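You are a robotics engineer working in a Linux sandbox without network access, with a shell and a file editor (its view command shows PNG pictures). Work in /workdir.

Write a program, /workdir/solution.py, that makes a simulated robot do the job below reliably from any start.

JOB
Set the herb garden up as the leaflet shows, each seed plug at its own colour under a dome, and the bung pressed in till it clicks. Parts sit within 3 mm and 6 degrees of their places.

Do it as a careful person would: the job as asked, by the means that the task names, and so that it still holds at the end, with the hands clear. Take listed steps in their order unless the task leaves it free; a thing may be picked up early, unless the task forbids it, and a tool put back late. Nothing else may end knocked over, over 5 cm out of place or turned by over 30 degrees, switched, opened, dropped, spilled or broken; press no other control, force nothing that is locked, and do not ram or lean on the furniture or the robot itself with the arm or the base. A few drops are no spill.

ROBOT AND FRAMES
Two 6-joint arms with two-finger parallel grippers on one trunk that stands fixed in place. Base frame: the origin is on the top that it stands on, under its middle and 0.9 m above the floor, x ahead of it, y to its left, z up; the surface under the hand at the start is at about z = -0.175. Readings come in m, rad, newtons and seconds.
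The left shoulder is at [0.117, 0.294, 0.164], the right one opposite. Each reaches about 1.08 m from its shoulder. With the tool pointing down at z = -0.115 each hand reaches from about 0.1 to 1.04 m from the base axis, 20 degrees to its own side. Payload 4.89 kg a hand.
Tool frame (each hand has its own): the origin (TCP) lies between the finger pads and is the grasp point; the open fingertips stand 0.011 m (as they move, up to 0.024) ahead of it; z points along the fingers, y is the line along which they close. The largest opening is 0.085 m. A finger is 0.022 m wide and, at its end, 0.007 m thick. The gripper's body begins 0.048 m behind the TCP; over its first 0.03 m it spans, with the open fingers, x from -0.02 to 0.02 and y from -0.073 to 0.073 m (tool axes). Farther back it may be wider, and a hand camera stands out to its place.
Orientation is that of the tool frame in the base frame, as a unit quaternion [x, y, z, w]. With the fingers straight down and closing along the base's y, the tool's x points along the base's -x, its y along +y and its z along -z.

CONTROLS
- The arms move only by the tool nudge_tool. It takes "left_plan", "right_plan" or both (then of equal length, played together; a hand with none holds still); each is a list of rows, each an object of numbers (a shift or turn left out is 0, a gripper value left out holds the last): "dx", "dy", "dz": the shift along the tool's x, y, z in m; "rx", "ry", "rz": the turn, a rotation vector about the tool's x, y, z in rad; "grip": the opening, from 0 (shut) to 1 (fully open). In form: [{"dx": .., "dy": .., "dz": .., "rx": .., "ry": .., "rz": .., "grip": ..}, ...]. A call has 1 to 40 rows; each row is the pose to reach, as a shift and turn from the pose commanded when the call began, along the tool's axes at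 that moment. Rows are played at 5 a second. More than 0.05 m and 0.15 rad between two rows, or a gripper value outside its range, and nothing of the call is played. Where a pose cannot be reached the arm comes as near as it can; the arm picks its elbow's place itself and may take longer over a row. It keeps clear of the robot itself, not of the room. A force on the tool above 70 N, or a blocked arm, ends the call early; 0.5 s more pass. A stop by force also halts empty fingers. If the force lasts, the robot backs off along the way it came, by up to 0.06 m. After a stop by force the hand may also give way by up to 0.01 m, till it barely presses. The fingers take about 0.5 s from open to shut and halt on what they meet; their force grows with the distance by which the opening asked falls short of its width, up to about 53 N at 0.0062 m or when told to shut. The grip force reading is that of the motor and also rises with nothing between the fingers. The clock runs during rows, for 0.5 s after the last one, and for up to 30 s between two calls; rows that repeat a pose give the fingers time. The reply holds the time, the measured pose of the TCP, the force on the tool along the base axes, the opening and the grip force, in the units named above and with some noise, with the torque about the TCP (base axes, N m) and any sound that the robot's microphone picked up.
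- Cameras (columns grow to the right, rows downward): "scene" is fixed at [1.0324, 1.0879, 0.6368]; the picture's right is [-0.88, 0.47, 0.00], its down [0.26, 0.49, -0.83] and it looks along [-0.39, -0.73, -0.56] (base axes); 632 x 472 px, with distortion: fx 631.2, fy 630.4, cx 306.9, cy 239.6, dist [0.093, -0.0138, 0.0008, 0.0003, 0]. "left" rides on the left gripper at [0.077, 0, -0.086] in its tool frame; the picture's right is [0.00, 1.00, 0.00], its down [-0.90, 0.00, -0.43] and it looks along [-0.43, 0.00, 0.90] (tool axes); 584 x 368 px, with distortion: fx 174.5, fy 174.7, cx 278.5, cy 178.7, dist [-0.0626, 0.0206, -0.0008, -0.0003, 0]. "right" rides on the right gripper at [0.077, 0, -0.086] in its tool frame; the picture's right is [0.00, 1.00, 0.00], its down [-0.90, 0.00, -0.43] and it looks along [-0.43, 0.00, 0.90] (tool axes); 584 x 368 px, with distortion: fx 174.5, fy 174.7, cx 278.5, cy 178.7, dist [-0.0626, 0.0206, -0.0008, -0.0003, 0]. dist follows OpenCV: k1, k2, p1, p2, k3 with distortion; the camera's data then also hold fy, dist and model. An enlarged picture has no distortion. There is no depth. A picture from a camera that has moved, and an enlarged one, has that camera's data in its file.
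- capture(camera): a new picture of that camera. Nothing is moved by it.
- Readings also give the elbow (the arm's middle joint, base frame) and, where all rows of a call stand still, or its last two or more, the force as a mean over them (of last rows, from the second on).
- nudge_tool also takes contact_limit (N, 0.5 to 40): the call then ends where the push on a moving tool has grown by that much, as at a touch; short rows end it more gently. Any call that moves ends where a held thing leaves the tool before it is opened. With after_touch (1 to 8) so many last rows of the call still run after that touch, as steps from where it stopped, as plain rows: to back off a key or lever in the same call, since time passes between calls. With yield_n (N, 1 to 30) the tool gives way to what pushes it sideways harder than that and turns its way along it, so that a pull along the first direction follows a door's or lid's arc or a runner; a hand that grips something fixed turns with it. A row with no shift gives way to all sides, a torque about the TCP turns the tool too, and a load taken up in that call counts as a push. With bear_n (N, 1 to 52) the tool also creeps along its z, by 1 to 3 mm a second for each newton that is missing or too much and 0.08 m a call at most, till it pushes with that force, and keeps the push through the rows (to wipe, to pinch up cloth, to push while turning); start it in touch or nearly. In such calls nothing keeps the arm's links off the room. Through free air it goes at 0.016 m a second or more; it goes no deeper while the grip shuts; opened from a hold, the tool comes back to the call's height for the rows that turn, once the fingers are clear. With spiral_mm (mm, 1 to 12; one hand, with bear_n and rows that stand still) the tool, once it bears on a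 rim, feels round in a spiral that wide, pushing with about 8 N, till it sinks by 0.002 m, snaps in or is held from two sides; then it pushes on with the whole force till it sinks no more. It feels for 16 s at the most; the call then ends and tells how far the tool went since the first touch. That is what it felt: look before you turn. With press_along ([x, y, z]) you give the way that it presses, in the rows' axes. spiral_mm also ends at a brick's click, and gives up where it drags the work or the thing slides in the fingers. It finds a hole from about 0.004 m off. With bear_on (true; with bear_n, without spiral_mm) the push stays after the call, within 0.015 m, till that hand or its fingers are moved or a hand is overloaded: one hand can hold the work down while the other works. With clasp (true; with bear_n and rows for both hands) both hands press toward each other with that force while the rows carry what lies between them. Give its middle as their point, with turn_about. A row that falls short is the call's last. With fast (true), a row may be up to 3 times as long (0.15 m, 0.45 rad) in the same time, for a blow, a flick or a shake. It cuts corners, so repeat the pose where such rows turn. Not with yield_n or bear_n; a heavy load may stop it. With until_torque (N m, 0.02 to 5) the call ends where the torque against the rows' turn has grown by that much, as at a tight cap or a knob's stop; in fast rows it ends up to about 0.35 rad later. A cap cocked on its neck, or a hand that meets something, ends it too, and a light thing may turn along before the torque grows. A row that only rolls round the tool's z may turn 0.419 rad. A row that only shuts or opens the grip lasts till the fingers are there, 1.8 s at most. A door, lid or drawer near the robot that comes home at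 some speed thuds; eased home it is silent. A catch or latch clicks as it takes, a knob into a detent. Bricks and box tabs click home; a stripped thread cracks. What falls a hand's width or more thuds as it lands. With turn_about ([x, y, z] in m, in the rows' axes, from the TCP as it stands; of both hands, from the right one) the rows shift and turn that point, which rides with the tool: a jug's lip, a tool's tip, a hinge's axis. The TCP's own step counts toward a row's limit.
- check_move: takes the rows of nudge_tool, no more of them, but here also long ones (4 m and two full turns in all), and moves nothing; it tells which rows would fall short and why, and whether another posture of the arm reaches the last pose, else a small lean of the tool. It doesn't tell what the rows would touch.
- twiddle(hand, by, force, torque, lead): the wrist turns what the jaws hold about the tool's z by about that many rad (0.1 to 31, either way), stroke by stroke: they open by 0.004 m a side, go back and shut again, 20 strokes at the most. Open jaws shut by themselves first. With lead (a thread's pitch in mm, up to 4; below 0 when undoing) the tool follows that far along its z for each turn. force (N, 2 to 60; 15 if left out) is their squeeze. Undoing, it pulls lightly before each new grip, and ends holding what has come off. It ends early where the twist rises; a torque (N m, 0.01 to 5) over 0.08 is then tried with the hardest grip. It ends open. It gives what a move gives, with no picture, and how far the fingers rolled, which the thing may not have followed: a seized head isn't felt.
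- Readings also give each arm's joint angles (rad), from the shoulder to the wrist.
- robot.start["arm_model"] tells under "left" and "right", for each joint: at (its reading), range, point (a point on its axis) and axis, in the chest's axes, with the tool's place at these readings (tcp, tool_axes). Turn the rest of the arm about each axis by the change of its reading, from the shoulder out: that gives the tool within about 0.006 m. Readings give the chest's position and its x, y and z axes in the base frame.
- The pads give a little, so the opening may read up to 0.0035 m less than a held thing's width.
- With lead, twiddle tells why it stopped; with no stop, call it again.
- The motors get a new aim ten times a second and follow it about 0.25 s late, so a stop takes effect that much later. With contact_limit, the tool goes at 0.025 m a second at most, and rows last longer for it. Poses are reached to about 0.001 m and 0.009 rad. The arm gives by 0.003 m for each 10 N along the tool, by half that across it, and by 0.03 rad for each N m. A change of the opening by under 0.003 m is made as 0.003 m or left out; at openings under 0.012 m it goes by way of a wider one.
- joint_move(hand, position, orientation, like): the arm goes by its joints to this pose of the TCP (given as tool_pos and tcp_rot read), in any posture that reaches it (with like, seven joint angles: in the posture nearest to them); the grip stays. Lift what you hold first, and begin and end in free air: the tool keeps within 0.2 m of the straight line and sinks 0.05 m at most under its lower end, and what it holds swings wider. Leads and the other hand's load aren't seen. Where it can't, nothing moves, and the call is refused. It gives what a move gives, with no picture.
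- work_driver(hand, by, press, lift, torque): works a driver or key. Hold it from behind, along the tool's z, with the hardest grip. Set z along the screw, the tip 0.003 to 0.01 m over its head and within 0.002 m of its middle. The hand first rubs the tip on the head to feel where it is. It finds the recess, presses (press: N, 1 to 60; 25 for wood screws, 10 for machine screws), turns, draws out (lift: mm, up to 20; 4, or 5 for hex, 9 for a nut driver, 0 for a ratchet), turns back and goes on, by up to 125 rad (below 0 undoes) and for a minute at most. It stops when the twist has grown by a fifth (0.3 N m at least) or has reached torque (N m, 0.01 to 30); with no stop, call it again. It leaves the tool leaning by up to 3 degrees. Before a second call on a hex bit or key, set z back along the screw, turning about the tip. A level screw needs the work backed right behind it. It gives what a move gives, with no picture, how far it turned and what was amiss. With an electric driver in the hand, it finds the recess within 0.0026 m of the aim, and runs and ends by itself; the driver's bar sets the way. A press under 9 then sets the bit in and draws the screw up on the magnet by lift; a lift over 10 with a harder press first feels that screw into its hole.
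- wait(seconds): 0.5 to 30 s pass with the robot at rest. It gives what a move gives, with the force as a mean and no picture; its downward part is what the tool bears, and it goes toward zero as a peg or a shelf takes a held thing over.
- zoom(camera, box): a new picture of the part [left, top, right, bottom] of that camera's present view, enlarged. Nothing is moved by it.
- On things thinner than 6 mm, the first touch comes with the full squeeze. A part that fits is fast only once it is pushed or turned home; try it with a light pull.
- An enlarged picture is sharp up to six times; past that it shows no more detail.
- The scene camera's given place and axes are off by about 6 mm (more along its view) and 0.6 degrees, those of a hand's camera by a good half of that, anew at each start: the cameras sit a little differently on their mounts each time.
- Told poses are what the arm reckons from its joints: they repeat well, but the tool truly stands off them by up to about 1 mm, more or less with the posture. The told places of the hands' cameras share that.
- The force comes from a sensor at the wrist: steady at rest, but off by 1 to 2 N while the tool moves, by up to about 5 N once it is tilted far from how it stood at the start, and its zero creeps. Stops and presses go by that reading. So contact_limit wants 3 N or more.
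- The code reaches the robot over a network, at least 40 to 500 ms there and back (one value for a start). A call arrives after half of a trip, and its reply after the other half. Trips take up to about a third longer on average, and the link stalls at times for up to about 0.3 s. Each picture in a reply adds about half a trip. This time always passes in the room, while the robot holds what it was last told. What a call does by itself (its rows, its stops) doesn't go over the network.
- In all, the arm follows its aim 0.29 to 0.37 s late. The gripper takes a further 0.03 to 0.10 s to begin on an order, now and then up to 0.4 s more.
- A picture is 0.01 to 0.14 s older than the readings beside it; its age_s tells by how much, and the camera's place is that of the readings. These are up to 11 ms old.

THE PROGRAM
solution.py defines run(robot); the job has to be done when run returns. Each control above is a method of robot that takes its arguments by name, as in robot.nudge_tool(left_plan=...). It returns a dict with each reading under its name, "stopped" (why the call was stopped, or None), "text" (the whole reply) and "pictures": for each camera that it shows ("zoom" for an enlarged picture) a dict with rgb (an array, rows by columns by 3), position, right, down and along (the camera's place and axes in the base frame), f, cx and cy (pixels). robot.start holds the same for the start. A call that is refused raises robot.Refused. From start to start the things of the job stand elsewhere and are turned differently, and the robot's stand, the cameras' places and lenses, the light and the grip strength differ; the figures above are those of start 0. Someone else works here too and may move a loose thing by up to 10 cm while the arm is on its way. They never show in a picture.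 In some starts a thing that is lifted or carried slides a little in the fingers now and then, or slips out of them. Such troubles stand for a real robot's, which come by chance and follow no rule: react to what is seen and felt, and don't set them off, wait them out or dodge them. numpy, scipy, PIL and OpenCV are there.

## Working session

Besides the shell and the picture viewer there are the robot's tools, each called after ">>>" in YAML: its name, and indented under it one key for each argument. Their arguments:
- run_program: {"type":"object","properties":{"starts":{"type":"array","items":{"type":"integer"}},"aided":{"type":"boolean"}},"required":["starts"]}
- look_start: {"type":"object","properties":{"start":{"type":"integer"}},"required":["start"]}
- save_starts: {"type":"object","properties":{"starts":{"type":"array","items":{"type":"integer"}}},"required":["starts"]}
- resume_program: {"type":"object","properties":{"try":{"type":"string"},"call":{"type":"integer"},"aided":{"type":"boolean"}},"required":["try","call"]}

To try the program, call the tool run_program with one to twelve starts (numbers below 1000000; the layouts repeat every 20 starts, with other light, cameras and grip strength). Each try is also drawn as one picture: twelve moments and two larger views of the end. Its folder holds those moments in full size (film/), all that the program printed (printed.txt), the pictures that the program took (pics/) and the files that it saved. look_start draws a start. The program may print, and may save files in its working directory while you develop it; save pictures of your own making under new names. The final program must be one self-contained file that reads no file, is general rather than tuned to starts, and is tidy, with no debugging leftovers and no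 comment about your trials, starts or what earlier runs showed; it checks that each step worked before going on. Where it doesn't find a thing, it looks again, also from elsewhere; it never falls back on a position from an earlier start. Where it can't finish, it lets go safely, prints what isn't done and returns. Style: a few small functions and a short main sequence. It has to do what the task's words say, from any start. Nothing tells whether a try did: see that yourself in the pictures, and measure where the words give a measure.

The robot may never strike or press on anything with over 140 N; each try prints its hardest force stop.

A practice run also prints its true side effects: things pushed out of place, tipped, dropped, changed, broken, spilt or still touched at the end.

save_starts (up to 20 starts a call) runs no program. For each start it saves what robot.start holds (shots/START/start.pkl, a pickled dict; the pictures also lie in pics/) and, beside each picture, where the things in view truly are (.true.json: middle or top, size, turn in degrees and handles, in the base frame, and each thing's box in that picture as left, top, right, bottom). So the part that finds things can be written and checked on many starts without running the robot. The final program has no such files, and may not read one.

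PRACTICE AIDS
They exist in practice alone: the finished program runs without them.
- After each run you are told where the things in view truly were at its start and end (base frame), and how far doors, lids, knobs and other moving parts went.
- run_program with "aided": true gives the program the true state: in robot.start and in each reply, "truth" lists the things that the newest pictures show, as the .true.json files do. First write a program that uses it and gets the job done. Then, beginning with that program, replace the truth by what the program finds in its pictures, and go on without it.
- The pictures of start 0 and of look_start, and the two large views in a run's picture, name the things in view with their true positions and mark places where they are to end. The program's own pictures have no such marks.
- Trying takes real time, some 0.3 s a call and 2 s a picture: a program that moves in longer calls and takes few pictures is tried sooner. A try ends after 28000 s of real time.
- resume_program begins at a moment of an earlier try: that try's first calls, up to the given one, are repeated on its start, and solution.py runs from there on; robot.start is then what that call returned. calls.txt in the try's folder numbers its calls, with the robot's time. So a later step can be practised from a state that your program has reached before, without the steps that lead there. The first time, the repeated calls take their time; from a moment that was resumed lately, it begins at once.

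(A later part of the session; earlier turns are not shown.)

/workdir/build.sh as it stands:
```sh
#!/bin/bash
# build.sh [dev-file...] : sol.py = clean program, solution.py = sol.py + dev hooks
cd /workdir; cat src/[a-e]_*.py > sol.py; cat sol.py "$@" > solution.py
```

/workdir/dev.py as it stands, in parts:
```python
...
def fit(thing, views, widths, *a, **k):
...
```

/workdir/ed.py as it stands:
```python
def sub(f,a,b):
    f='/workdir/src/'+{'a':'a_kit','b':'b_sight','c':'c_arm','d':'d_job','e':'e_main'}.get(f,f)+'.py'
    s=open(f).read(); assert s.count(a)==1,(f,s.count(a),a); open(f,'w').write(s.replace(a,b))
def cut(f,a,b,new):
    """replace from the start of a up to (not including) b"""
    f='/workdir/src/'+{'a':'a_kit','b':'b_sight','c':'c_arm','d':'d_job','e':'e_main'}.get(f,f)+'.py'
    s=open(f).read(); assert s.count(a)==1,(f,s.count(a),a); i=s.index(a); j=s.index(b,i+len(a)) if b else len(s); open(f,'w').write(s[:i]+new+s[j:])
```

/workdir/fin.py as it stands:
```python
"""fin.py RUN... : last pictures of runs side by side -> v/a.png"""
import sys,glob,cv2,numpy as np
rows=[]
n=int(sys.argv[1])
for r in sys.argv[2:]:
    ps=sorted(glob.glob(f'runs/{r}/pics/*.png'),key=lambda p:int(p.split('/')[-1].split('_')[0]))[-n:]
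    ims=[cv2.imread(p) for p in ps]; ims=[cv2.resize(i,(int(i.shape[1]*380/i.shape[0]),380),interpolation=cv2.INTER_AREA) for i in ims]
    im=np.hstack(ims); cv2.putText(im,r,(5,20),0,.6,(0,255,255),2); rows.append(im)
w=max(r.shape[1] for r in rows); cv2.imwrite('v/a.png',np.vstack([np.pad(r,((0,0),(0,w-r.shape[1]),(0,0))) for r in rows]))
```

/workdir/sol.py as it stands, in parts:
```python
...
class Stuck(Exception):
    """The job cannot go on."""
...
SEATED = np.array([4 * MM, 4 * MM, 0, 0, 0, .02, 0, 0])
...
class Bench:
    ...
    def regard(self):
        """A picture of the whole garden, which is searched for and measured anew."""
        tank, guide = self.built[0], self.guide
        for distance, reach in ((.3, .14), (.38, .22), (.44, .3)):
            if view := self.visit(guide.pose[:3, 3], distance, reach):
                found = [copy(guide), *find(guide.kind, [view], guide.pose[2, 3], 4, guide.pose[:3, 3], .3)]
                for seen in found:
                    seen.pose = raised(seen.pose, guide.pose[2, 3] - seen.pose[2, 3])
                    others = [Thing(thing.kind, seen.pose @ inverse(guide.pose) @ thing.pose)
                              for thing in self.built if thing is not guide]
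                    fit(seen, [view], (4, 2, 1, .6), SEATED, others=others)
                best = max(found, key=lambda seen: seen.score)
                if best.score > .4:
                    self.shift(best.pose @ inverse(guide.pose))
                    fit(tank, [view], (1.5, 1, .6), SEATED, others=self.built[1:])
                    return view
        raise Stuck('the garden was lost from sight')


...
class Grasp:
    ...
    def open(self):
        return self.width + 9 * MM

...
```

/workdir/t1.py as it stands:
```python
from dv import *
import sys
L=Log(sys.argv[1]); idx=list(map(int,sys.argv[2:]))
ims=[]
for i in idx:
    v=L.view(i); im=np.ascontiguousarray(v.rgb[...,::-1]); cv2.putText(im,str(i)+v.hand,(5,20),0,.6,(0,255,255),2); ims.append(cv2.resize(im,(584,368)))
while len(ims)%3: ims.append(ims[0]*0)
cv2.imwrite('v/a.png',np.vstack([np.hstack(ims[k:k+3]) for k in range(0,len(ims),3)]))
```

>>> resume_program:
  try: "036_start5217"
  call: 470
  aided: true

```text
start 5217: the program ran to its end; ended at 1107 s after 20 calls; force stops 0; side effects: none; picture: runs/042_start5217/film.png
truly, at the start (base frame, m): herb garden tank middle [0.571, 0.154, -0.14], turned -72.0 degrees; little water pump middle [0.637, -0.044, -0.149], turned 90.0 degrees; planting deck middle [0.435, -0.146, -0.158], turned 90.0 degrees; black net cup middle [0.404, 0.359, -0.15], turned 90.0 degrees; basil seed plug middle [0.478, 0.487, -0.144], turned 90.0 degrees; clear sprouting dome middle [0.404, 0.551, -0.154], turned 90.0 degrees; black net cup middle [0.404, 0.487, -0.15], turned 90.0 degrees; chive seed plug middle [0.717, 0.468, -0.148], turned -153.0 degrees; clear sprouting dome middle [0.478, 0.359, -0.154], turned 90.0 degrees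; black net cup middle [0.478, 0.423, -0.15], turned 90.0 degrees; dill seed plug middle [0.404, 0.423, -0.144], turned 90.0 degrees; clear sprouting dome middle [0.552, 0.487, -0.154], turned 90.0 degrees; black net cup middle [0.478, 0.551, -0.15], turned 90.0 degrees; mint seed plug middle [0.56, 0.411, -0.144], turned -93.0 degrees; clear sprouting dome middle [0.626, 0.359, -0.154], turned 90.0 degrees; black net cup middle [0.552, 0.359, -0.15], turned 90.0 degrees
truly, at the end (base frame, m): herb garden tank middle [0.571, 0.154, -0.14], turned -72.0 degrees; planting deck middle [0.555, 0.15, -0.1], turned -72.0 degrees; black net cup middle [0.544, 0.099, -0.116], turned 60.0 degrees; basil seed plug middle [0.55, 0.245, -0.106], turned 62.0 degrees; clear sprouting dome middle [0.545, 0.098, -0.087], turned -28.0 degrees; black net cup middle [0.517, 0.185, -0.116], turned 53.0 degrees; chive seed plug middle [0.518, 0.185, -0.106], turned 179.0 degrees; clear sprouting dome middle [0.55, 0.244, -0.087], turned 31.0 degrees; black net cup middle [0.549, 0.245, -0.116], turned 30.0 degrees; dill seed plug middle [0.58, 0.157, -0.106], turned 47.0 degrees; clear sprouting dome middle [0.606, 0.069, -0.087], turned 37.0 degrees; black net cup middle [0.606, 0.069, -0.116], turned 18.0 degrees; mint seed plug middle [0.544, 0.098, -0.106], turned -120.0 degrees; clear sprouting dome middle [0.579, 0.157, -0.087], turned 77.0 degrees; black net cup middle [0.579, 0.157, -0.116], turned 52.0 degrees; thyme seed plug middle [0.606, 0.07, -0.106], turned 47.0 degrees
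  hold bung [0] (548.9 45.6 -81.8) y-73 t0.3 s0.64 moved [-0.5 1.1 0.1] [-0.0 1.1 0.0]
  fit track deck [0] (555.4 150.2 -112.3) y-72 t0.0 s0.49/0.65 moved [0.1 0.3 0.0] [0.0 0.0 0.1] 
  fit track deck [0] (555.5 150.2 -112.3) y-72 t0.0 s0.49/0.65 moved [0.2 0.3 0.0] [0.0 0.0 0.1] 
  #2 t1085 right contact_limit=8 [551.7 46.2 -61.8] F [-0.1 -0.4 0.9] open 21.5 56.2  
  #6 t1090 right contact_limit=5 [551.0 45.6 -66.6] F [-0.5 -0.8 1.3] open 21.5 56.4 touch 
  #7 t1091 right  [551.2 45.5 -66.7] F [-3.6 -2.6 5.9] open 21.5 55.7  
  #8 t1092 right  [551.0 45.6 -66.8] F [-3.2 -5.1 12.8] open 21.5 55.7  
  #9 t1094 right  [550.9 45.4 -66.8] F [-3.7 -3.3 18.9] open 21.5 55.7  
  #10 t1095 right  [550.9 45.4 -66.8] F [-5.6 -4.1 26.0] open 21.5 55.5  
  #11 t1096 right  [550.7 45.3 -66.8] F [-5.0 -4.5 31.9] open 21.5 56.0  
  #12 t1097 right  [550.7 45.3 -66.8] F [-7.3 -5.7 39.1] open 21.5 55.6  
  #13 t1098 right  [550.4 45.3 -67.1] F [-7.3 -6.1 44.7] open 21.5 56.3  
  #14 t1099 right  [550.1 44.6 -68.3] F [-11.2 -10.0 52.8] open 22.0 55.1  
  #15 t1100 right  [548.4 43.1 -75.3] F [3.6 -1.1 -1.1] open 21.5 55.6  !! {'heard': 'snap'}
  #16 t1102 right  [550.4 43.6 -75.3] F [-2.9 -8.7 4.0] open 21.5 55.3  
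  eased bung True off [-1.1 -2.6 -3.3]
  #17 t1103 right  [550.3 43.6 -75.4] F [-1.0 -0.3 0.5] open 31.2 0.0  
  fit track deck [1] (555.6 150.3 -112.3) y-72 t0.0 s0.61/0.78 moved [0.2 0.1 0.0] [0.0 0.0 -0.1] 
  fit track deck [1] (555.6 150.2 -112.3) y-72 t0.0 s0.59/0.76 moved [0.1 0.0 0.0] [0.0 0.0 -0.1] 
  fit sits_right bung [1] (550.0 43.6 -113.4) y-72 t0.2 s0.79 moved [0.4 0.1 -1.1] [-0.2 -0.1 0.0] 
  fit sits_right bung [1] (550.0 43.4 -112.3) y-72 t0.0 s0.79 moved [0.0 -0.2 0.0] [0.0 0.0 -0.0] 
  sits bung True in tank (99.7 -36.9 62.0) y0 t0.0
finish True
real 131 s cpu 3 s
```

```bash
cd /workdir && sed -n '/== post/,$p' runs/036_start5217/dev.txt | cut -c1-170 | grep -v "fit track\|fit regard" | head -70; ./build.sh dev.py
```

```text
== post (0, 83, 45) cpu 443 call 641
  plan cost 0.20 right (574.1 -45.0 -173.3) y-0 t0.0 tool [574.1 -45.0 -48.8] y-0 l0 of 1 
  fit inspect post [105] (574.9 -44.1 -172.6) y-0 t0.0 s0.77 moved [0.8 0.8 0.7] [0.0 0.0 -0.1] 
  #650 t1582 right contact_limit=4 [574.7 -44.0 -48.2] F [0.4 0.0 1.0] open 25.3 0.0  
  #651 t1584 right  [575.1 -43.8 -48.1] F [0.0 -0.4 0.9] open 16.0 33.9  
  #653 t1590 right contact_limit=6 [639.8 147.8 45.9] F [0.6 -0.6 0.1] open 16.0 33.8  
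  hold post [106] (639.3 149.8 -78.1) y17 t0.4 s0.68 moved [1.0 0.4 1.8] [-0.0 -0.1 -0.0]
  #656 t1594 right contact_limit=8 [639.7 150.1 22.3] F [0.3 0.2 0.6] open 16.0 33.7  
  #660 t1603 right contact_limit=5 [639.9 149.7 -14.3] F [-0.2 -0.8 0.8] open 16.0 34.5  
  eased post False off [0.2 0.0 -7.7]
  #669 t1636 right contact_limit=6 [638.1 151.2 44.0] F [-0.2 -0.7 0.4] open 16.0 33.8  
  hold post [108] (637.7 152.6 -80.1) y17 t0.4 s0.66 moved [-0.4 -0.1 -0.5] [-0.0 0.3 0.0]
  #672 t1640 right contact_limit=8 [637.1 151.8 23.6] F [0.6 -0.8 0.7] open 16.0 34.5  
  #676 t1649 right contact_limit=5 [638.0 151.6 -13.2] F [1.2 -3.6 1.7] open 16.0 34.0  
  eased post False off [0.4 -0.3 -7.0]
  #685 t1682 right contact_limit=6 [637.7 151.3 44.2] F [0.3 -1.0 0.8] open 16.0 34.1  
  hold post [110] (639.3 152.5 -78.5) y18 t0.2 s0.65 moved [0.4 -0.2 0.3] [-0.1 0.1 0.0]
  #688 t1686 right contact_limit=8 [637.6 151.0 22.2] F [0.2 -0.5 0.6] open 16.0 33.9  
  #692 t1692 right contact_limit=5 [637.0 151.9 17.9] F [0.4 -0.7 1.4] open 16.0 33.7 touch 
  #693 t1695 right contact_limit=15 [637.3 152.8 17.7] F [0.5 -1.1 2.4] open 16.0 34.0 touch 
  #694 t1705 right bear_n=10 spiral_mm=3 [639.6 149.7 -52.0] F [0.2 -0.9 1.2] open 16.0 33.6 it sank and bears again, or is held from two sides !! {'the right tool went s
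  eased post True off [2.5 -1.9 -45.5]
  #695 t1707 right  [639.6 149.7 -52.0] F [0.3 -0.9 0.6] open 24.8 0.0  
  #699 t1717 right contact_limit=18 [639.2 152.6 32.5] F [-0.1 -0.1 1.1] open 0.0 45.8  
  fit sits_right post [111] (637.0 150.3 -129.1) y-73 t0.3 s0.24 moved [-0.9 -2.1 0.2] [0.2 -0.2 -0.2] 
  sits post False in tank (1.7 81.6 45.2) y-0 t0.3
  fit sits_right post [112, 113] (637.6 150.0 -129.6) y-73 t0.3 s0.32 moved [-0.7 -1.6 -0.3] [-0.0 -0.3 0.3] 
  sits post False in tank (1.3 81.9 44.7) y0 t0.3
  SEEK 8 post [114, 115] [638.7 77.5 -146.8] t74 0.37 | [588.5 232.8 -150.7] t74 0.30
    CLOSE 9 post [116, 117] [628.0 118.2 -162.7] t90 0.50 | [628.6 119.8 -167.0] t91 0.36
  NO PLAN [('post', '(649.1 48.5 -162.5) y-162 t90.2')]
  SEEK 10 post [118, 119] [602.8 230.2 -153.6] t81 0.33 | [603.7 7.2 -153.7] t88 0.30
    CLOSE 11 post [120, 121] [601.4 237.1 -151.0] t78 0.48 | [574.6 238.6 -151.1] t75 0.43
  plan cost 2.80 left (596.1 166.2 -166.6) y61 t77.6 tool [604.9 284.4 -127.7] y86 l32 of 1 
  fit inspect post [122] (597.1 166.6 -166.6) y61 t77.6 s0.11 moved [1.0 0.4 -0.0] [0.0 0.0 -0.0] 
  SEEK 12 post [124, 125] [508.5 248.7 -165.3] t88 0.62 | [588.2 217.1 -167.3] t92 0.43
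    CLOSE 13 post [126, 127] [521.2 249.9 -134.1] t76 0.62 | [521.5 254.1 -136.3] t71 0.52
  plan cost 3.69 left (455.1 225.0 -151.7) y7 t76.0 tool [571.0 268.7 -116.0] y21 l60 of 1 
  fit inspect post [128] (451.9 228.4 -151.7) y8 t76.0 s0.28 moved [-3.3 3.4 -0.0] [-0.5 -0.0 0.1] 
  SEEK 14 post [130, 131] [505.6 250.6 -119.5] t60 0.41 | [517.7 254.2 -137.8] t70 0.41
    CLOSE 15 post [132, 133] [517.9 254.1 -137.7] t71 0.50 | [489.3 189.9 -157.8] t85 0.42
  plan cost 3.79 left (453.3 230.2 -161.1) y27 t71.3 tool [561.3 270.2 -110.3] y20 l32 of 1 
  fit inspect post [134] (453.6 229.1 -161.1) y28 t71.3 s0.49 moved [0.3 -1.1 -0.0] [-1.0 0.0 0.3] 
  #755 t2006 left contact_limit=4 [561.1 271.2 -80.3] F [-1.9 0.6 -0.7] open 25.3 0.1 touch 
  plan cost 3.89 left (453.6 229.1 -161.1) y28 t71.3 tool [560.9 271.1 -110.3] y-159 l-32 of 1 
  fit inspect post [135] (454.3 230.1 -161.1) y28 t71.3 s0.21 moved [0.7 1.0 0.0] [-0.3 0.0 0.1] 
  SEEK 16 post [137, 138] [521.5 251.6 -141.4] t77 0.49 | [521.2 264.8 -140.5] t72 0.45
    CLOSE 17 post [139, 140] [522.6 252.7 -143.0] t78 0.55 | [521.7 254.5 -134.2] t74 0.53
  plan cost 3.63 right (591.5 270.0 -158.5) y174 t77.7 tool [476.5 241.0 -119.7] y14 l-32 of 1 
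  fit inspect post [141] (595.5 271.4 -158.5) y175 t77.7 s0.40 moved [4.0 1.3 0.0] [-0.9 -0.1 0.2] 
  #781 t2115 right contact_limit=4 [481.7 240.5 -76.7] F [-0.1 -0.2 4.5] open 24.8 0.0 touch 
  plan cost 3.98 right (595.5 271.4 -158.5) y175 t77.7 tool [481.0 240.6 -119.7] y-165 l32 of 1 
  fit inspect post [142] (596.5 284.2 -158.5) y177 t77.7 s0.36 moved [1.0 12.8 0.0] [-1.7 -0.1 0.4] 
  #792 t2137 right contact_limit=4 [483.2 250.1 -88.3] F [1.0 -0.6 1.4] open 24.8 0.1 touch 
  plan cost 4.10 right (596.5 284.2 -158.5) y177 t77.7 tool [483.0 249.9 -119.7] y17 l-32 of 1 
  fit inspect post [143] (596.2 288.4 -158.5) y178 t77.7 s0.33 moved [-0.3 4.2 -0.0] [-1.0 -0.1 0.2] 
  #802 t2159 right contact_limit=4 [483.7 253.5 -106.1] F [1.0 -0.5 0.5] open 24.8 0.0 touch 
  plan cost 4.70 right (596.2 288.4 -158.5) y178 t77.7 tool [483.3 252.2 -119.8] y-162 l32 of 1 
  fit inspect post [144] (594.3 293.8 -158.4) y179 t77.7 s0.42 moved [-1.9 5.4 0.1] [-1.0 -0.1 0.2] 
  #812 t2180 right contact_limit=4 [482.3 256.0 -109.1] F [0.5 -0.6 0.8] open 24.8 0.2 touch 
  plan cost 4.47 right (594.3 293.8 -158.4) y179 t77.7 tool [482.1 255.5 -119.7] y19 l-32 of 1 
  fit inspect post [145] (594.9 286.9 -158.5) y176 t77.7 s0.39 moved [0.6 -6.9 -0.1] [2.7 0.2 -0.6] 
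  #822 t2201 right contact_limit=4 [480.9 254.3 -116.6] F [0.4 -0.5 1.0] open 24.8 0.1 touch 
  plan cost 4.87 right (594.9 286.9 -158.5) y176 t77.7 tool [481.0 254.0 -119.8] y-164 l32 of 1 
  fit inspect post [146] (592.6 292.6 -158.5) y179 t77.7 s0.41 moved [-2.3 5.8 -0.0] [-2.5 -0.2 0.5] 
  #832 t2223 right contact_limit=4 [480.3 254.9 -116.7] F [0.5 -0.8 0.9] open 24.8 0.0 touch 
  plan cost 4.94 right (592.6 292.6 -158.5) y179 t77.7 tool [480.3 254.8 -119.8] y19 l-32 of 1 
  fit inspect post [147] (593.2 288.1 -158.5) y178 t77.7 s0.34 moved [0.5 -4.6 0.0] [0.9 0.1 -0.2] 
  #842 t2244 right contact_limit=4 [480.4 252.4 -115.8] F [0.7 -0.5 1.1] open 24.8 0.0 touch 
  plan cost 5.66 right (593.2 288.1 -158.5) y178 t77.7 tool [480.2 252.1 -119.7] y-162 l32 of 1 
```

```bash
cd /workdir && cat > t46.py <<'E'
import pickle,glob,os
lo=[]
for d in sorted(glob.glob('runs/0[23][0-9]_*')):
    if not os.path.exists(d+'/log.pkl'): continue
    F=pickle.load(open(d+'/log.pkl','rb'))['fits']
    s=[round(float(f['score']),2) for f in F if f['who']=='regard' and f['kind']=='tank']
    if '036_start5217' in d: print(d,s)
    elif s: lo.append((min(s),d[5:],len(s)))
print(sorted(lo)[:12])
E
python3 t46.py
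```

```text
runs/036_start5217 [0.72, 0.73, 0.54, 0.32, 0.26, 0.72, 0.79, 0.14, 0.18, 0.17, 0.18, 0.17]
[(0.11, '036_start5212', 7), (0.16, '035_start164', 7), (0.16, '036_start5215', 7), (0.17, '035_start170', 7), (0.18, '035_start166', 7), (0.2, '036_start5213', 7), (0.23, '035_start169', 7), (0.34, '022_start34', 3), (0.56, '032_start48', 3), (0.6, '022_start31', 5), (0.68, '034_start143', 3), (0.69, '031_start91', 6)]
```

```bash
cd /workdir && python3 - <<'E'
from ed import *
sub('d','''                    fit(tank, [view], (1.5, 1, .6), SEATED, others=self.built[1:])
                    return view
        raise Stuck('the garden was lost from sight')''','''                    if fit(tank, [view], (1.5, 1, .6), SEATED, others=self.built[1:]).score > .25:
                        return view
        raise Stuck('the garden was not found as it had been left')''')
E
./build.sh dev.py && python3 -c "import solution" && awk 'length>120' src/*.py; cat sm.py | head -40
```

```text
"""sm.py RUN... : short account of a run"""
import sys,re
for r in sys.argv[1:]:
    print('#####',r); cur='';
    for l in open(f'runs/{r}/dev.txt'):
        l=re.sub(r"(, )?'hardest press[^,]*, trunk or arm so far': '\d+ N', 'stops so far': \d+|(, )?'stops so far': \d+",'',l.rstrip()).replace('!! {}','').replace('np.float64','').replace("!! {'heard': 'thud'}",'')
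        if l.startswith('=='): cur=l; n=0; continue
        if 'plan cost' in l: n+=1
        if re.search(r'SEEK|CLOSE|DROP|STUCK|NO PLAN|END|False|Traceback|Error|left the tool|above 70|blocked|spiral',l) or ('plan cost' in l and (n>1 or 'REST' in l or float(l.split()[2])>1)) or ('!!' in l and 'snap' not in l) or (' sits ' in l and n>1):
            if cur: print(cur); cur=''
            print(l[:170])
```

>>> run_program:
  starts: [5217,7018,7019,7016]

```text
start 5217: the program ran to its end; ended at 1131 s after 527 calls; force stops 0; side effects: none; picture: runs/043_start5217/film.png
truly, at the start (base frame, m): herb garden tank middle [0.571, 0.154, -0.14], turned -72.0 degrees; little water pump middle [0.637, -0.044, -0.149], turned 90.0 degrees; planting deck middle [0.435, -0.146, -0.158], turned 90.0 degrees; black net cup middle [0.404, 0.359, -0.15], turned 90.0 degrees; basil seed plug middle [0.478, 0.487, -0.144], turned 90.0 degrees; clear sprouting dome middle [0.404, 0.551, -0.154], turned 90.0 degrees; black net cup middle [0.404, 0.487, -0.15], turned 90.0 degrees; chive seed plug middle [0.717, 0.468, -0.148], turned -153.0 degrees; clear sprouting dome middle [0.478, 0.359, -0.154], turned 90.0 degrees; black net cup middle [0.478, 0.423, -0.15], turned 90.0 degrees; dill seed plug middle [0.404, 0.423, -0.144], turned 90.0 degrees; clear sprouting dome middle [0.552, 0.487, -0.154], turned 90.0 degrees; black net cup middle [0.478, 0.551, -0.15], turned 90.0 degrees; mint seed plug middle [0.56, 0.411, -0.144], turned -93.0 degrees; clear sprouting dome middle [0.626, 0.359, -0.154], turned 90.0 degrees; black net cup middle [0.552, 0.359, -0.15], turned 90.0 degrees
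truly, at the end (base frame, m): herb garden tank middle [0.571, 0.154, -0.14], turned -72.0 degrees; little water pump middle [0.536, 0.207, -0.141], turned -146.0 degrees; planting deck middle [0.555, 0.15, -0.1], turned -72.0 degrees; black net cup middle [0.517, 0.184, -0.116], turned 61.0 degrees; basil seed plug middle [0.55, 0.245, -0.106], turned 62.0 degrees; clear sprouting dome middle [0.544, 0.097, -0.087], turned -13.0 degrees; black net cup middle [0.544, 0.097, -0.116], turned 47.0 degrees; chive seed plug middle [0.518, 0.184, -0.106], turned 179.0 degrees; clear sprouting dome middle [0.55, 0.245, -0.087], turned 76.0 degrees; black net cup middle [0.55, 0.245, -0.116], turned 30.0 degrees; dill seed plug middle [0.578, 0.156, -0.106], turned 47.0 degrees; clear sprouting dome middle [0.606, 0.069, -0.087], turned 47.0 degrees; black net cup middle [0.605, 0.069, -0.116], turned 18.0 degrees; mint seed plug middle [0.544, 0.097, -0.106], turned -120.0 degrees; clear sprouting dome middle [0.578, 0.156, -0.087], turned 77.0 degrees; black net cup middle [0.577, 0.157, -0.116], turned 47.0 degrees
real 2123 s cpu 201 s

start 7018: the program ran to its end; ended at 1172 s after 515 calls; force stops 0; side effects: none; picture: runs/043_start7018/film.png
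truly, at the start (base frame, m): herb garden tank middle [0.545, -0.057, -0.14], turned 154.0 degrees; little water pump middle [0.62, -0.256, -0.149], turned 88.0 degrees; planting deck middle [0.414, -0.348, -0.158], turned 88.0 degrees; black net cup middle [0.404, 0.159, -0.15], turned 90.0 degrees; basil seed plug middle [0.478, 0.287, -0.144], turned 90.0 degrees; clear sprouting dome middle [0.404, 0.351, -0.154], turned 90.0 degrees; black net cup middle [0.404, 0.287, -0.15], turned 90.0 degrees; chive seed plug middle [0.722, 0.2, -0.148], turned -158.0 degrees; clear sprouting dome middle [0.478, 0.159, -0.154], turned 90.0 degrees; black net cup middle [0.478, 0.223, -0.15], turned 90.0 degrees; dill seed plug middle [0.404, 0.223, -0.144], turned 90.0 degrees; clear sprouting dome middle [0.552, 0.287, -0.154], turned 90.0 degrees; black net cup middle [0.478, 0.351, -0.15], turned 90.0 degrees; mint seed plug middle [0.552, 0.223, -0.144], turned 90.0 degrees; clear sprouting dome middle [0.626, 0.159, -0.154], turned 90.0 degrees; black net cup middle [0.552, 0.159, -0.15], turned 90.0 degrees
truly, at the end (base frame, m): herb garden tank middle [0.545, -0.057, -0.14], turned 154.0 degrees; little water pump middle [0.606, -0.068, -0.141], turned 62.0 degrees; planting deck middle [0.553, -0.043, -0.1], turned 154.0 degrees; black net cup middle [0.605, -0.039, -0.116], turned 81.0 degrees; basil seed plug middle [0.626, -0.105, -0.106], turned 67.0 degrees; clear sprouting dome middle [0.626, -0.105, -0.087], turned 48.0 degrees; black net cup middle [0.524, 0.001, -0.116], turned 64.0 degrees; chive seed plug middle [0.605, -0.04, -0.106], turned 176.0 degrees; clear sprouting dome middle [0.606, -0.04, -0.087], turned 79.0 degrees; black net cup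 middle [0.541, -0.065, -0.116], turned 81.0 degrees; dill seed plug middle [0.541, -0.065, -0.106], turned 79.0 degrees; clear sprouting dome middle [0.541, -0.065, -0.087], turned 19.0 degrees; black net cup middle [0.626, -0.105, -0.116], turned 48.0 degrees; mint seed plug middle [0.524, 0.0, -0.106], turned 64.0 degrees; clear sprouting dome middle [0.46, -0.024, -0.087], turned 65.0 degrees; black net cup middle [0.459, -0.024, -0.116], turned 65.0 degrees
real 2147 s cpu 218 s

start 7019: the program ran to its end; ended at 1199 s after 551 calls; force stops 0; side effects: none; picture: runs/043_start7019/film.png
truly, at the start (base frame, m): herb garden tank middle [0.569, 0.047, -0.14], turned -86.0 degrees; little water pump middle [0.616, -0.157, -0.149], turned 91.0 degrees; planting deck middle [0.416, -0.261, -0.158], turned 91.0 degrees; black net cup middle [0.404, 0.259, -0.15], turned 90.0 degrees; basil seed plug middle [0.478, 0.387, -0.144], turned 90.0 degrees; clear sprouting dome middle [0.404, 0.451, -0.154], turned 90.0 degrees; black net cup middle [0.404, 0.387, -0.15], turned 90.0 degrees; chive seed plug middle [0.649, 0.345, -0.144], turned 176.0 degrees; clear sprouting dome middle [0.478, 0.259, -0.154], turned 90.0 degrees; black net cup middle [0.478, 0.323, -0.15], turned 90.0 degrees; dill seed plug middle [0.404, 0.323, -0.144], turned 90.0 degrees; clear sprouting dome middle [0.552, 0.387, -0.154], turned 90.0 degrees; black net cup middle [0.478, 0.451, -0.15], turned 90.0 degrees; mint seed plug middle [0.552, 0.323, -0.144], turned 90.0 degrees; clear sprouting dome middle [0.626, 0.259, -0.154], turned 90.0 degrees; black net cup middle [0.552, 0.259, -0.15], turned 90.0 degrees
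truly, at the end (base frame, m): herb garden tank middle [0.569, 0.047, -0.14], turned -86.0 degrees; little water pump middle [0.548, 0.106, -0.141], turned 79.0 degrees; planting deck middle [0.552, 0.045, -0.1], turned -86.0 degrees; black net cup middle [0.529, -0.003, -0.116], turned 64.0 degrees; basil seed plug middle [0.57, 0.139, -0.106], turned 63.0 degrees; clear sprouting dome middle [0.569, 0.138, -0.087], turned 54.0 degrees; black net cup middle [0.569, 0.139, -0.116], turned 16.0 degrees; chive seed plug middle [0.523, 0.088, -0.106], turned 150.0 degrees; clear sprouting dome middle [0.524, 0.088, -0.087], turned 4.0 degrees; black net cup middle [0.582, -0.046, -0.116], turned 34.0 degrees; dill seed plug middle [0.576, 0.046, -0.106], turned 70.0 degrees; clear sprouting dome middle [0.576, 0.046, -0.087], turned 48.0 degrees; black net cup middle [0.576, 0.047, -0.116], turned 34.0 degrees; mint seed plug middle [0.528, -0.004, -0.106], turned 64.0 degrees; clear sprouting dome middle [0.529, -0.004, -0.087], turned 10.0 degrees; black net cup middle [0.523, 0.089, -0.116], turned 64.0 degrees
real 2185 s cpu 237 s

start 7016: the program ran to its end; ended at 1383 s after 599 calls; force stops 0; side effects: none; picture: runs/043_start7016/film.png
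truly, at the start (base frame, m): herb garden tank middle [0.565, 0.043, -0.14], turned -26.0 degrees; little water pump middle [0.635, -0.165, -0.149], turned 89.0 degrees; planting deck middle [0.431, -0.262, -0.158], turned 89.0 degrees; black net cup middle [0.404, 0.259, -0.15], turned 90.0 degrees; basil seed plug middle [0.478, 0.387, -0.144], turned 90.0 degrees; clear sprouting dome middle [0.404, 0.451, -0.154], turned 90.0 degrees; black net cup middle [0.404, 0.387, -0.15], turned 90.0 degrees; chive seed plug middle [0.626, 0.387, -0.144], turned 90.0 degrees; clear sprouting dome middle [0.478, 0.259, -0.154], turned 90.0 degrees; black net cup middle [0.478, 0.323, -0.15], turned 90.0 degrees; dill seed plug middle [0.404, 0.323, -0.144], turned 90.0 degrees; clear sprouting dome middle [0.552, 0.387, -0.154], turned 90.0 degrees; black net cup middle [0.478, 0.451, -0.15], turned 90.0 degrees; mint seed plug middle [0.552, 0.323, -0.144], turned 90.0 degrees; clear sprouting dome middle [0.626, 0.259, -0.154], turned 90.0 degrees; black net cup middle [0.552, 0.259, -0.15], turned 90.0 degrees
truly, at the end (base frame, m): herb garden tank middle [0.565, 0.043, -0.14], turned -26.0 degrees; planting deck middle [0.557, 0.027, -0.1], turned -26.0 degrees; black net cup middle [0.587, -0.016, -0.116], turned 65.0 degrees; basil seed plug middle [0.485, 0.089, -0.106], turned 49.0 degrees; clear sprouting dome middle [0.568, 0.049, -0.087], turned 79.0 degrees; black net cup middle [0.505, 0.024, -0.116], turned 93.0 degrees; chive seed plug middle [0.505, 0.024, -0.106], turned 49.0 degrees; clear sprouting dome middle [0.505, 0.023, -0.087], turned 64.0 degrees; black net cup middle [0.568, 0.048, -0.116], turned 71.0 degrees; dill seed plug middle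 [0.568, 0.048, -0.106], turned 64.0 degrees; clear sprouting dome middle [0.651, 0.009, -0.087], turned 47.0 degrees; black net cup middle [0.485, 0.089, -0.116], turned 34.0 degrees; mint seed plug middle [0.588, -0.017, -0.106], turned 65.0 degrees; clear sprouting dome middle [0.588, -0.016, -0.087], turned 65.0 degrees; black net cup middle [0.651, 0.009, -0.116], turned 64.0 degrees; thyme seed plug middle [0.652, 0.009, -0.106], turned 48.0 degrees
real 2492 s cpu 319 s
```

```bash
cd /workdir; R="043_start5217 043_start7018 043_start7019 043_start7016"; python3 sm.py $R; for r in $R; do grep -c snap runs/$r/dev.txt; grep "sits post\|sits lamp" runs/$r/dev.txt; done; python3 fin.py 2 $R
```

```text
##### 043_start5217
== lamp (0, 0, 125) cpu 194 call 493
END t 1131 tank (555.0 149.9 -174.7) y-72 t0.0
##### 043_start7018
== lamp (0, 0, 125) cpu 214 call 485
END t 1171 tank (553.6 -41.8 -174.4) y154 t0.0
##### 043_start7019
== dome (0, 0, 32.5) cpu 156 call 327
  SEEK 0 dome [59, 60] [623.9 387.5 -155.8] t5 0.59 | [625.0 388.7 -156.2] t1 0.57
    CLOSE 1 dome [61, 62] [625.4 389.0 -155.8] t0 0.63 | [625.3 389.0 -155.8] t1 0.62
  plan cost 0.01 left (404.4 451.0 -170.7) y0 t0.0 tool [404.4 451.0 -143.5] y30 l0 of 5
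  sits dome True in tank (-91.6 23.0 70.5) y0 t0.0
== lamp (0, 0, 125) cpu 232 call 517
END t 1199 tank (551.4 44.2 -175.0) y-86 t0.0
##### 043_start7016
== cup (-92, 24, -24) cpu 100 call 100
  plan cost 0.01 left (478.3 451.3 -170.7) y0 t0.0 tool [478.3 451.3 -113.7] y30 l0 of 5
  sits cup True in tank (-91.0 24.6 38.0) y0 t0.0
== cup (46, -26, -24) cpu 139 call 198
  plan cost 0.05 left (403.8 258.8 -170.7) y0 t0.0 tool [403.8 258.8 -113.7] y-0 l0 of 1
  sits cup True in tank (46.6 -25.9 38.0) y0 t0.0
== bung (100, -38, 0) cpu 208 call 438
  plan cost 0.05 right (691.6 -342.7 -171.8) y0 t0.0 tool [691.6 -342.7 -134.6] y75 l0 of 1
  SEEK 0 bung [76, 77] [693.7 -343.5 -164.8] t2 0.60 | [693.6 -343.6 -164.8] t0 0.60
    CLOSE 1 bung [78, 79] [693.6 -343.3 -164.7] t5 0.44 | [691.9 -343.3 -162.4] t107 0.39
  plan cost 0.32 right (694.2 -344.0 -175.8) y0 t4.6 tool [692.2 -341.7 -138.8] y-90 l-3 of 1
  SEEK 2 bung [84, 85] [692.5 -343.4 -166.8] t7 0.48 | [692.3 -344.3 -163.2] t11 0.45
    CLOSE 3 bung [86, 87] [693.0 -344.3 -164.3] t89 0.52 | [693.0 -344.3 -164.3] t89 0.52
  plan cost 0.93 right (681.8 -344.3 -164.4) y-3 t89.4 tool [711.0 -344.4 -148.6] y-0 l46 of 1 REST [432.4 -216.9 -142.9] y90 l-44
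  SEEK 4 bung [89, 90] [432.9 -200.5 -159.8] t2 0.78 | [432.8 -202.0 -156.6] t13 0.68
    CLOSE 5 bung [91, 92] [432.3 -200.4 -160.3] t0 0.57 | [432.3 -200.4 -160.3] t0 0.56
  plan cost 0.09 right (432.3 -200.3 -171.5) y0 t0.3 tool [432.4 -200.5 -134.3] y15 l0 of 1
  sits bung True in tank (100.6 -38.0 62.0) y-0 t0.0
== lamp (0, 0, 125) cpu 313 call 567
END t 1383 tank (556.0 27.1 -175.6) y-26 t0.0
1
  sits post True in tank (0.3 82.1 45.0) y-1 t0.0
  sits lamp True in tank (0.6 85.2 170.0) y-0 t0.5
1
  sits post True in tank (0.1 83.0 45.0) y-0 t0.0
  sits lamp True in tank (-0.9 80.0 170.0) y0 t0.1
1
  sits post True in tank (-0.6 82.7 45.0) y-0 t0.0
  sits lamp True in tank (-1.1 80.3 170.0) y-0 t0.2
1
  sits post True in tank (0.9 83.3 45.0) y-0 t0.0
  sits lamp True in tank (0.4 79.2 170.0) y0 t0.1
```

View /workdir/v/a.png

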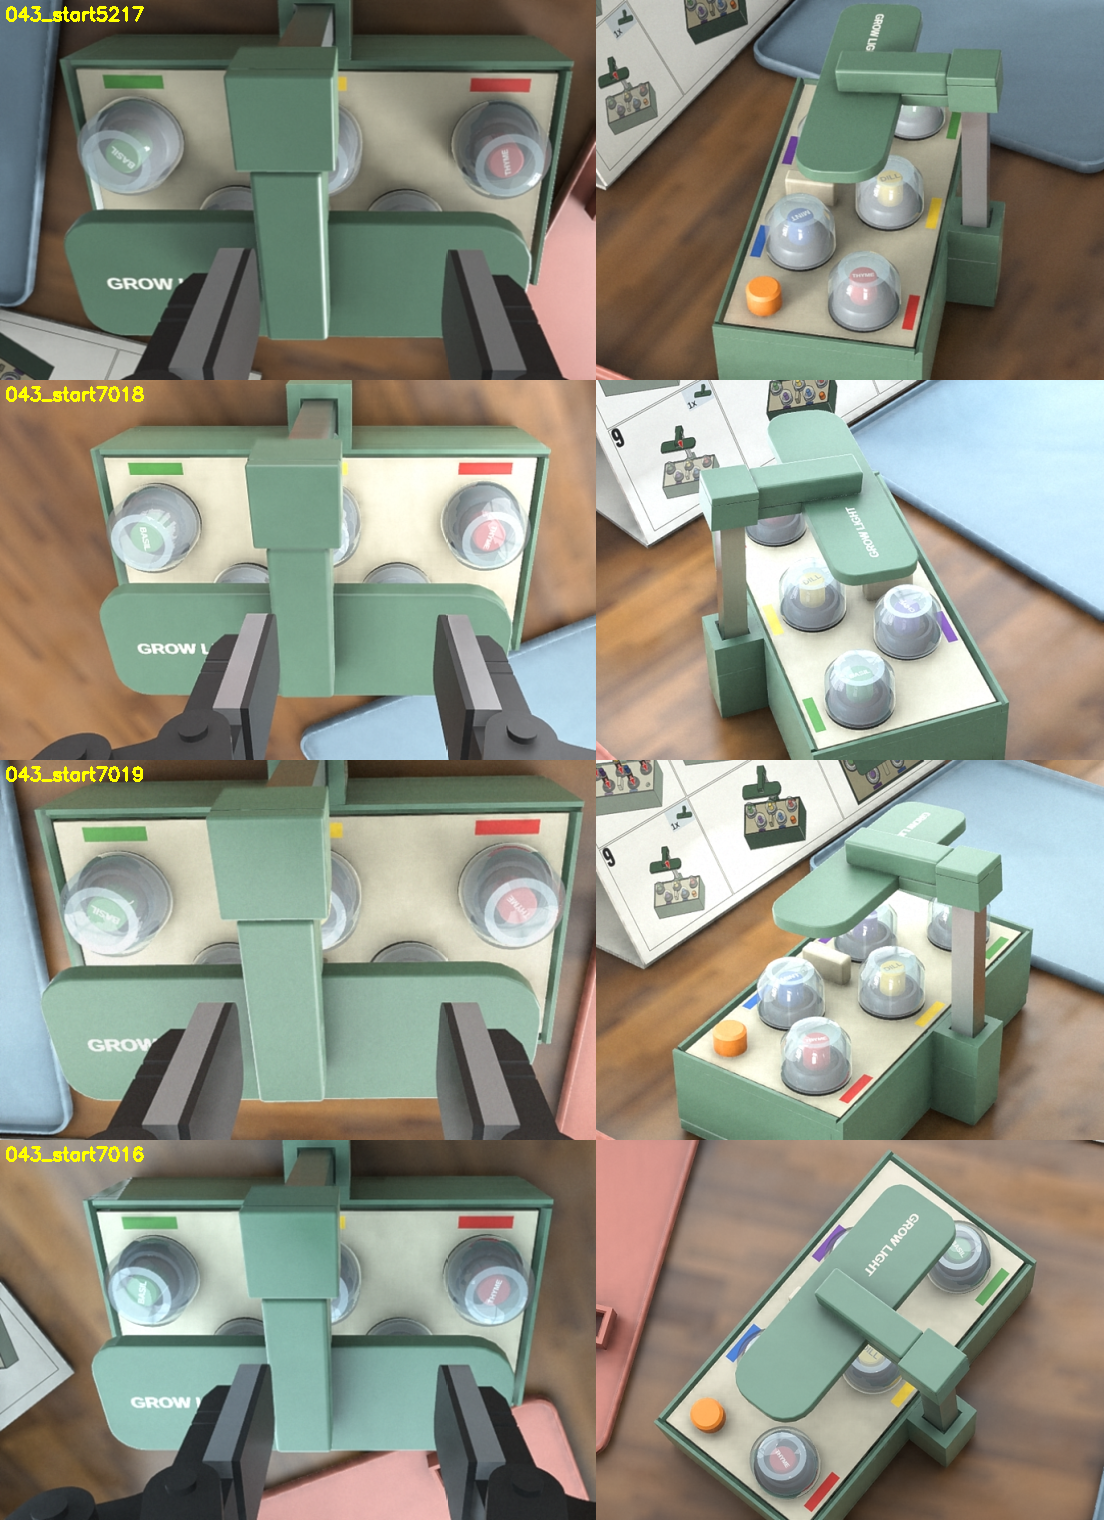

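```bash
cd /workdir; sed -n '/== bung/,/REST/p' runs/043_start7016/dev.txt | cut -c1-170; sed -n '/== cup (-92/,/#/p' runs/043_start7016/dev.txt | cut -c1-170; python3 t1.py 043_start7016 74 75 78 79 80 86 87 88
```

```text
== bung (100, -38, 0) cpu 208 call 438
  plan cost 0.35 right (689.1 -338.8 -173.6) y0 t0.0 tool [689.1 -338.8 -136.5] y-15 l0 of 1 
  fit inspect bung [73] (690.3 -341.7 -173.7) y0 t0.0 s0.41 moved [1.2 -2.8 -0.1] [0.0 0.0 0.0] 
  plan cost 0.05 right (691.6 -342.7 -171.8) y0 t0.0 tool [691.6 -342.7 -134.6] y75 l0 of 1 
  fit inspect bung [75] (693.4 -345.9 -170.8) y0 t0.0 s0.51 moved [1.8 -3.2 1.0] [0.0 0.0 0.0] 
  fit recheck lamp [76, 77] (657.8 -299.9 -171.9) y-91 t0.0 s0.24 moved [0.2 0.6 0.4] [0.0 0.0 -0.1] 
  SEEK 0 bung [76, 77] [693.7 -343.5 -164.8] t2 0.60 | [693.6 -343.6 -164.8] t0 0.60
    CLOSE 1 bung [78, 79] [693.6 -343.3 -164.7] t5 0.44 | [691.9 -343.3 -162.4] t107 0.39
  plan cost 0.32 right (694.2 -344.0 -175.8) y0 t4.6 tool [692.2 -341.7 -138.8] y-90 l-3 of 1 
  fit inspect bung [80] (694.1 -342.2 -175.4) y0 t4.6 s0.50 moved [-0.1 1.7 0.4] [-0.0 0.0 0.0] 
  #460 t1040 right contact_limit=4 [692.6 -340.2 -138.6] F [0.0 0.0 0.0] open 31.2 0.1  
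  #461 t1041 right  [692.6 -340.2 -138.9] F [-0.1 0.3 0.1] open 21.6 50.8  
  #463 t1048 right contact_limit=6 [631.7 -51.3 -45.6] F [0.3 -0.1 -0.1] open 21.6 50.6  
  hold bung [81] (631.9 -51.1 -83.3) y64 t0.2 s0.18 moved [0.0 0.0 0.0] [-0.0 -0.0 0.0]
  fit track deck [81] (557.6 26.6 -113.6) y-26 t0.0 s0.65/0.88 moved [-0.3 0.0 0.0] [0.0 0.0 -0.2] 
  fit track deck [81] (557.6 26.6 -113.6) y-26 t0.0 s0.65/0.88 moved [-0.3 0.0 0.0] [0.0 0.0 -0.2] 
  #469 t1063 left  [605.8 26.2 98.1] F [0.0 -0.4 0.5] open 53.2 0.1  
  fit regard deck [82] (557.7 26.7 -113.6) y-26 t0.0 s0.78 moved [0.1 0.2 0.0] [0.0 0.0 0.1] 
  fit regard deck [82] (557.7 26.8 -113.6) y-26 t0.0 s0.79 moved [-0.1 0.0 0.0] [0.0 0.0 0.0] 
  fit regard tank [82] (557.5 26.9 -175.6) y-26 t0.0 s0.83 moved [0.2 0.4 0.0] [0.0 0.0 0.1] 
  #474 t1080 right contact_limit=6 [631.6 -51.0 -45.5] F [0.0 -0.1 0.1] open 21.6 50.8  
  hold bung [83] (631.3 -50.9 -82.0) y64 t0.2 s0.19 moved [0.0 0.0 0.0] [0.0 -0.0 -0.0]
  fit track deck [83] (557.7 26.6 -113.6) y-26 t0.0 s0.65/0.89 moved [-0.0 -0.2 0.0] [0.0 0.0 -0.1] 
  fit track deck [83] (557.7 26.6 -113.6) y-26 t0.0 s0.65/0.89 moved [0.1 -0.2 0.0] [0.0 0.0 -0.1] 
  #478 t1091 right contact_limit=4 [691.5 -340.2 -139.1] F [-0.1 -0.2 0.7] open 21.2 51.1 touch 
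  #479 t1093 right  [691.4 -340.2 -139.1] F [-0.1 -0.2 0.2] open 30.8 0.0  
  fit recheck lamp [84, 85] (514.6 -297.1 -170.8) y89 t0.0 s0.71 moved [0.6 0.8 1.9] [0.0 0.0 -0.2] 
  SEEK 2 bung [84, 85] [692.5 -343.4 -166.8] t7 0.48 | [692.3 -344.3 -163.2] t11 0.45
    CLOSE 3 bung [86, 87] [693.0 -344.3 -164.3] t89 0.52 | [693.0 -344.3 -164.3] t89 0.52
  plan cost 0.93 right (681.8 -344.3 -164.4) y-3 t89.4 tool [711.0 -344.4 -148.6] y-0 l46 of 1 REST [432.4 -216.9 -142.9] y90 l-44
== cup (-92, 24, -24) cpu 100 call 100
  plan cost 0.01 left (407.3 387.9 -173.0) y0 t0.0 tool [407.3 387.9 -116.0] y15 l0 of 5 
  fit inspect cup [25] (404.6 387.0 -171.8) y0 t0.0 s0.78 moved [-2.7 -0.8 1.2] [0.0 0.0 0.0] 
  #109 t292 left contact_limit=4 [404.8 386.8 -107.4] F [0.2 0.1 0.8] open 45.2 0.2 touch 
```

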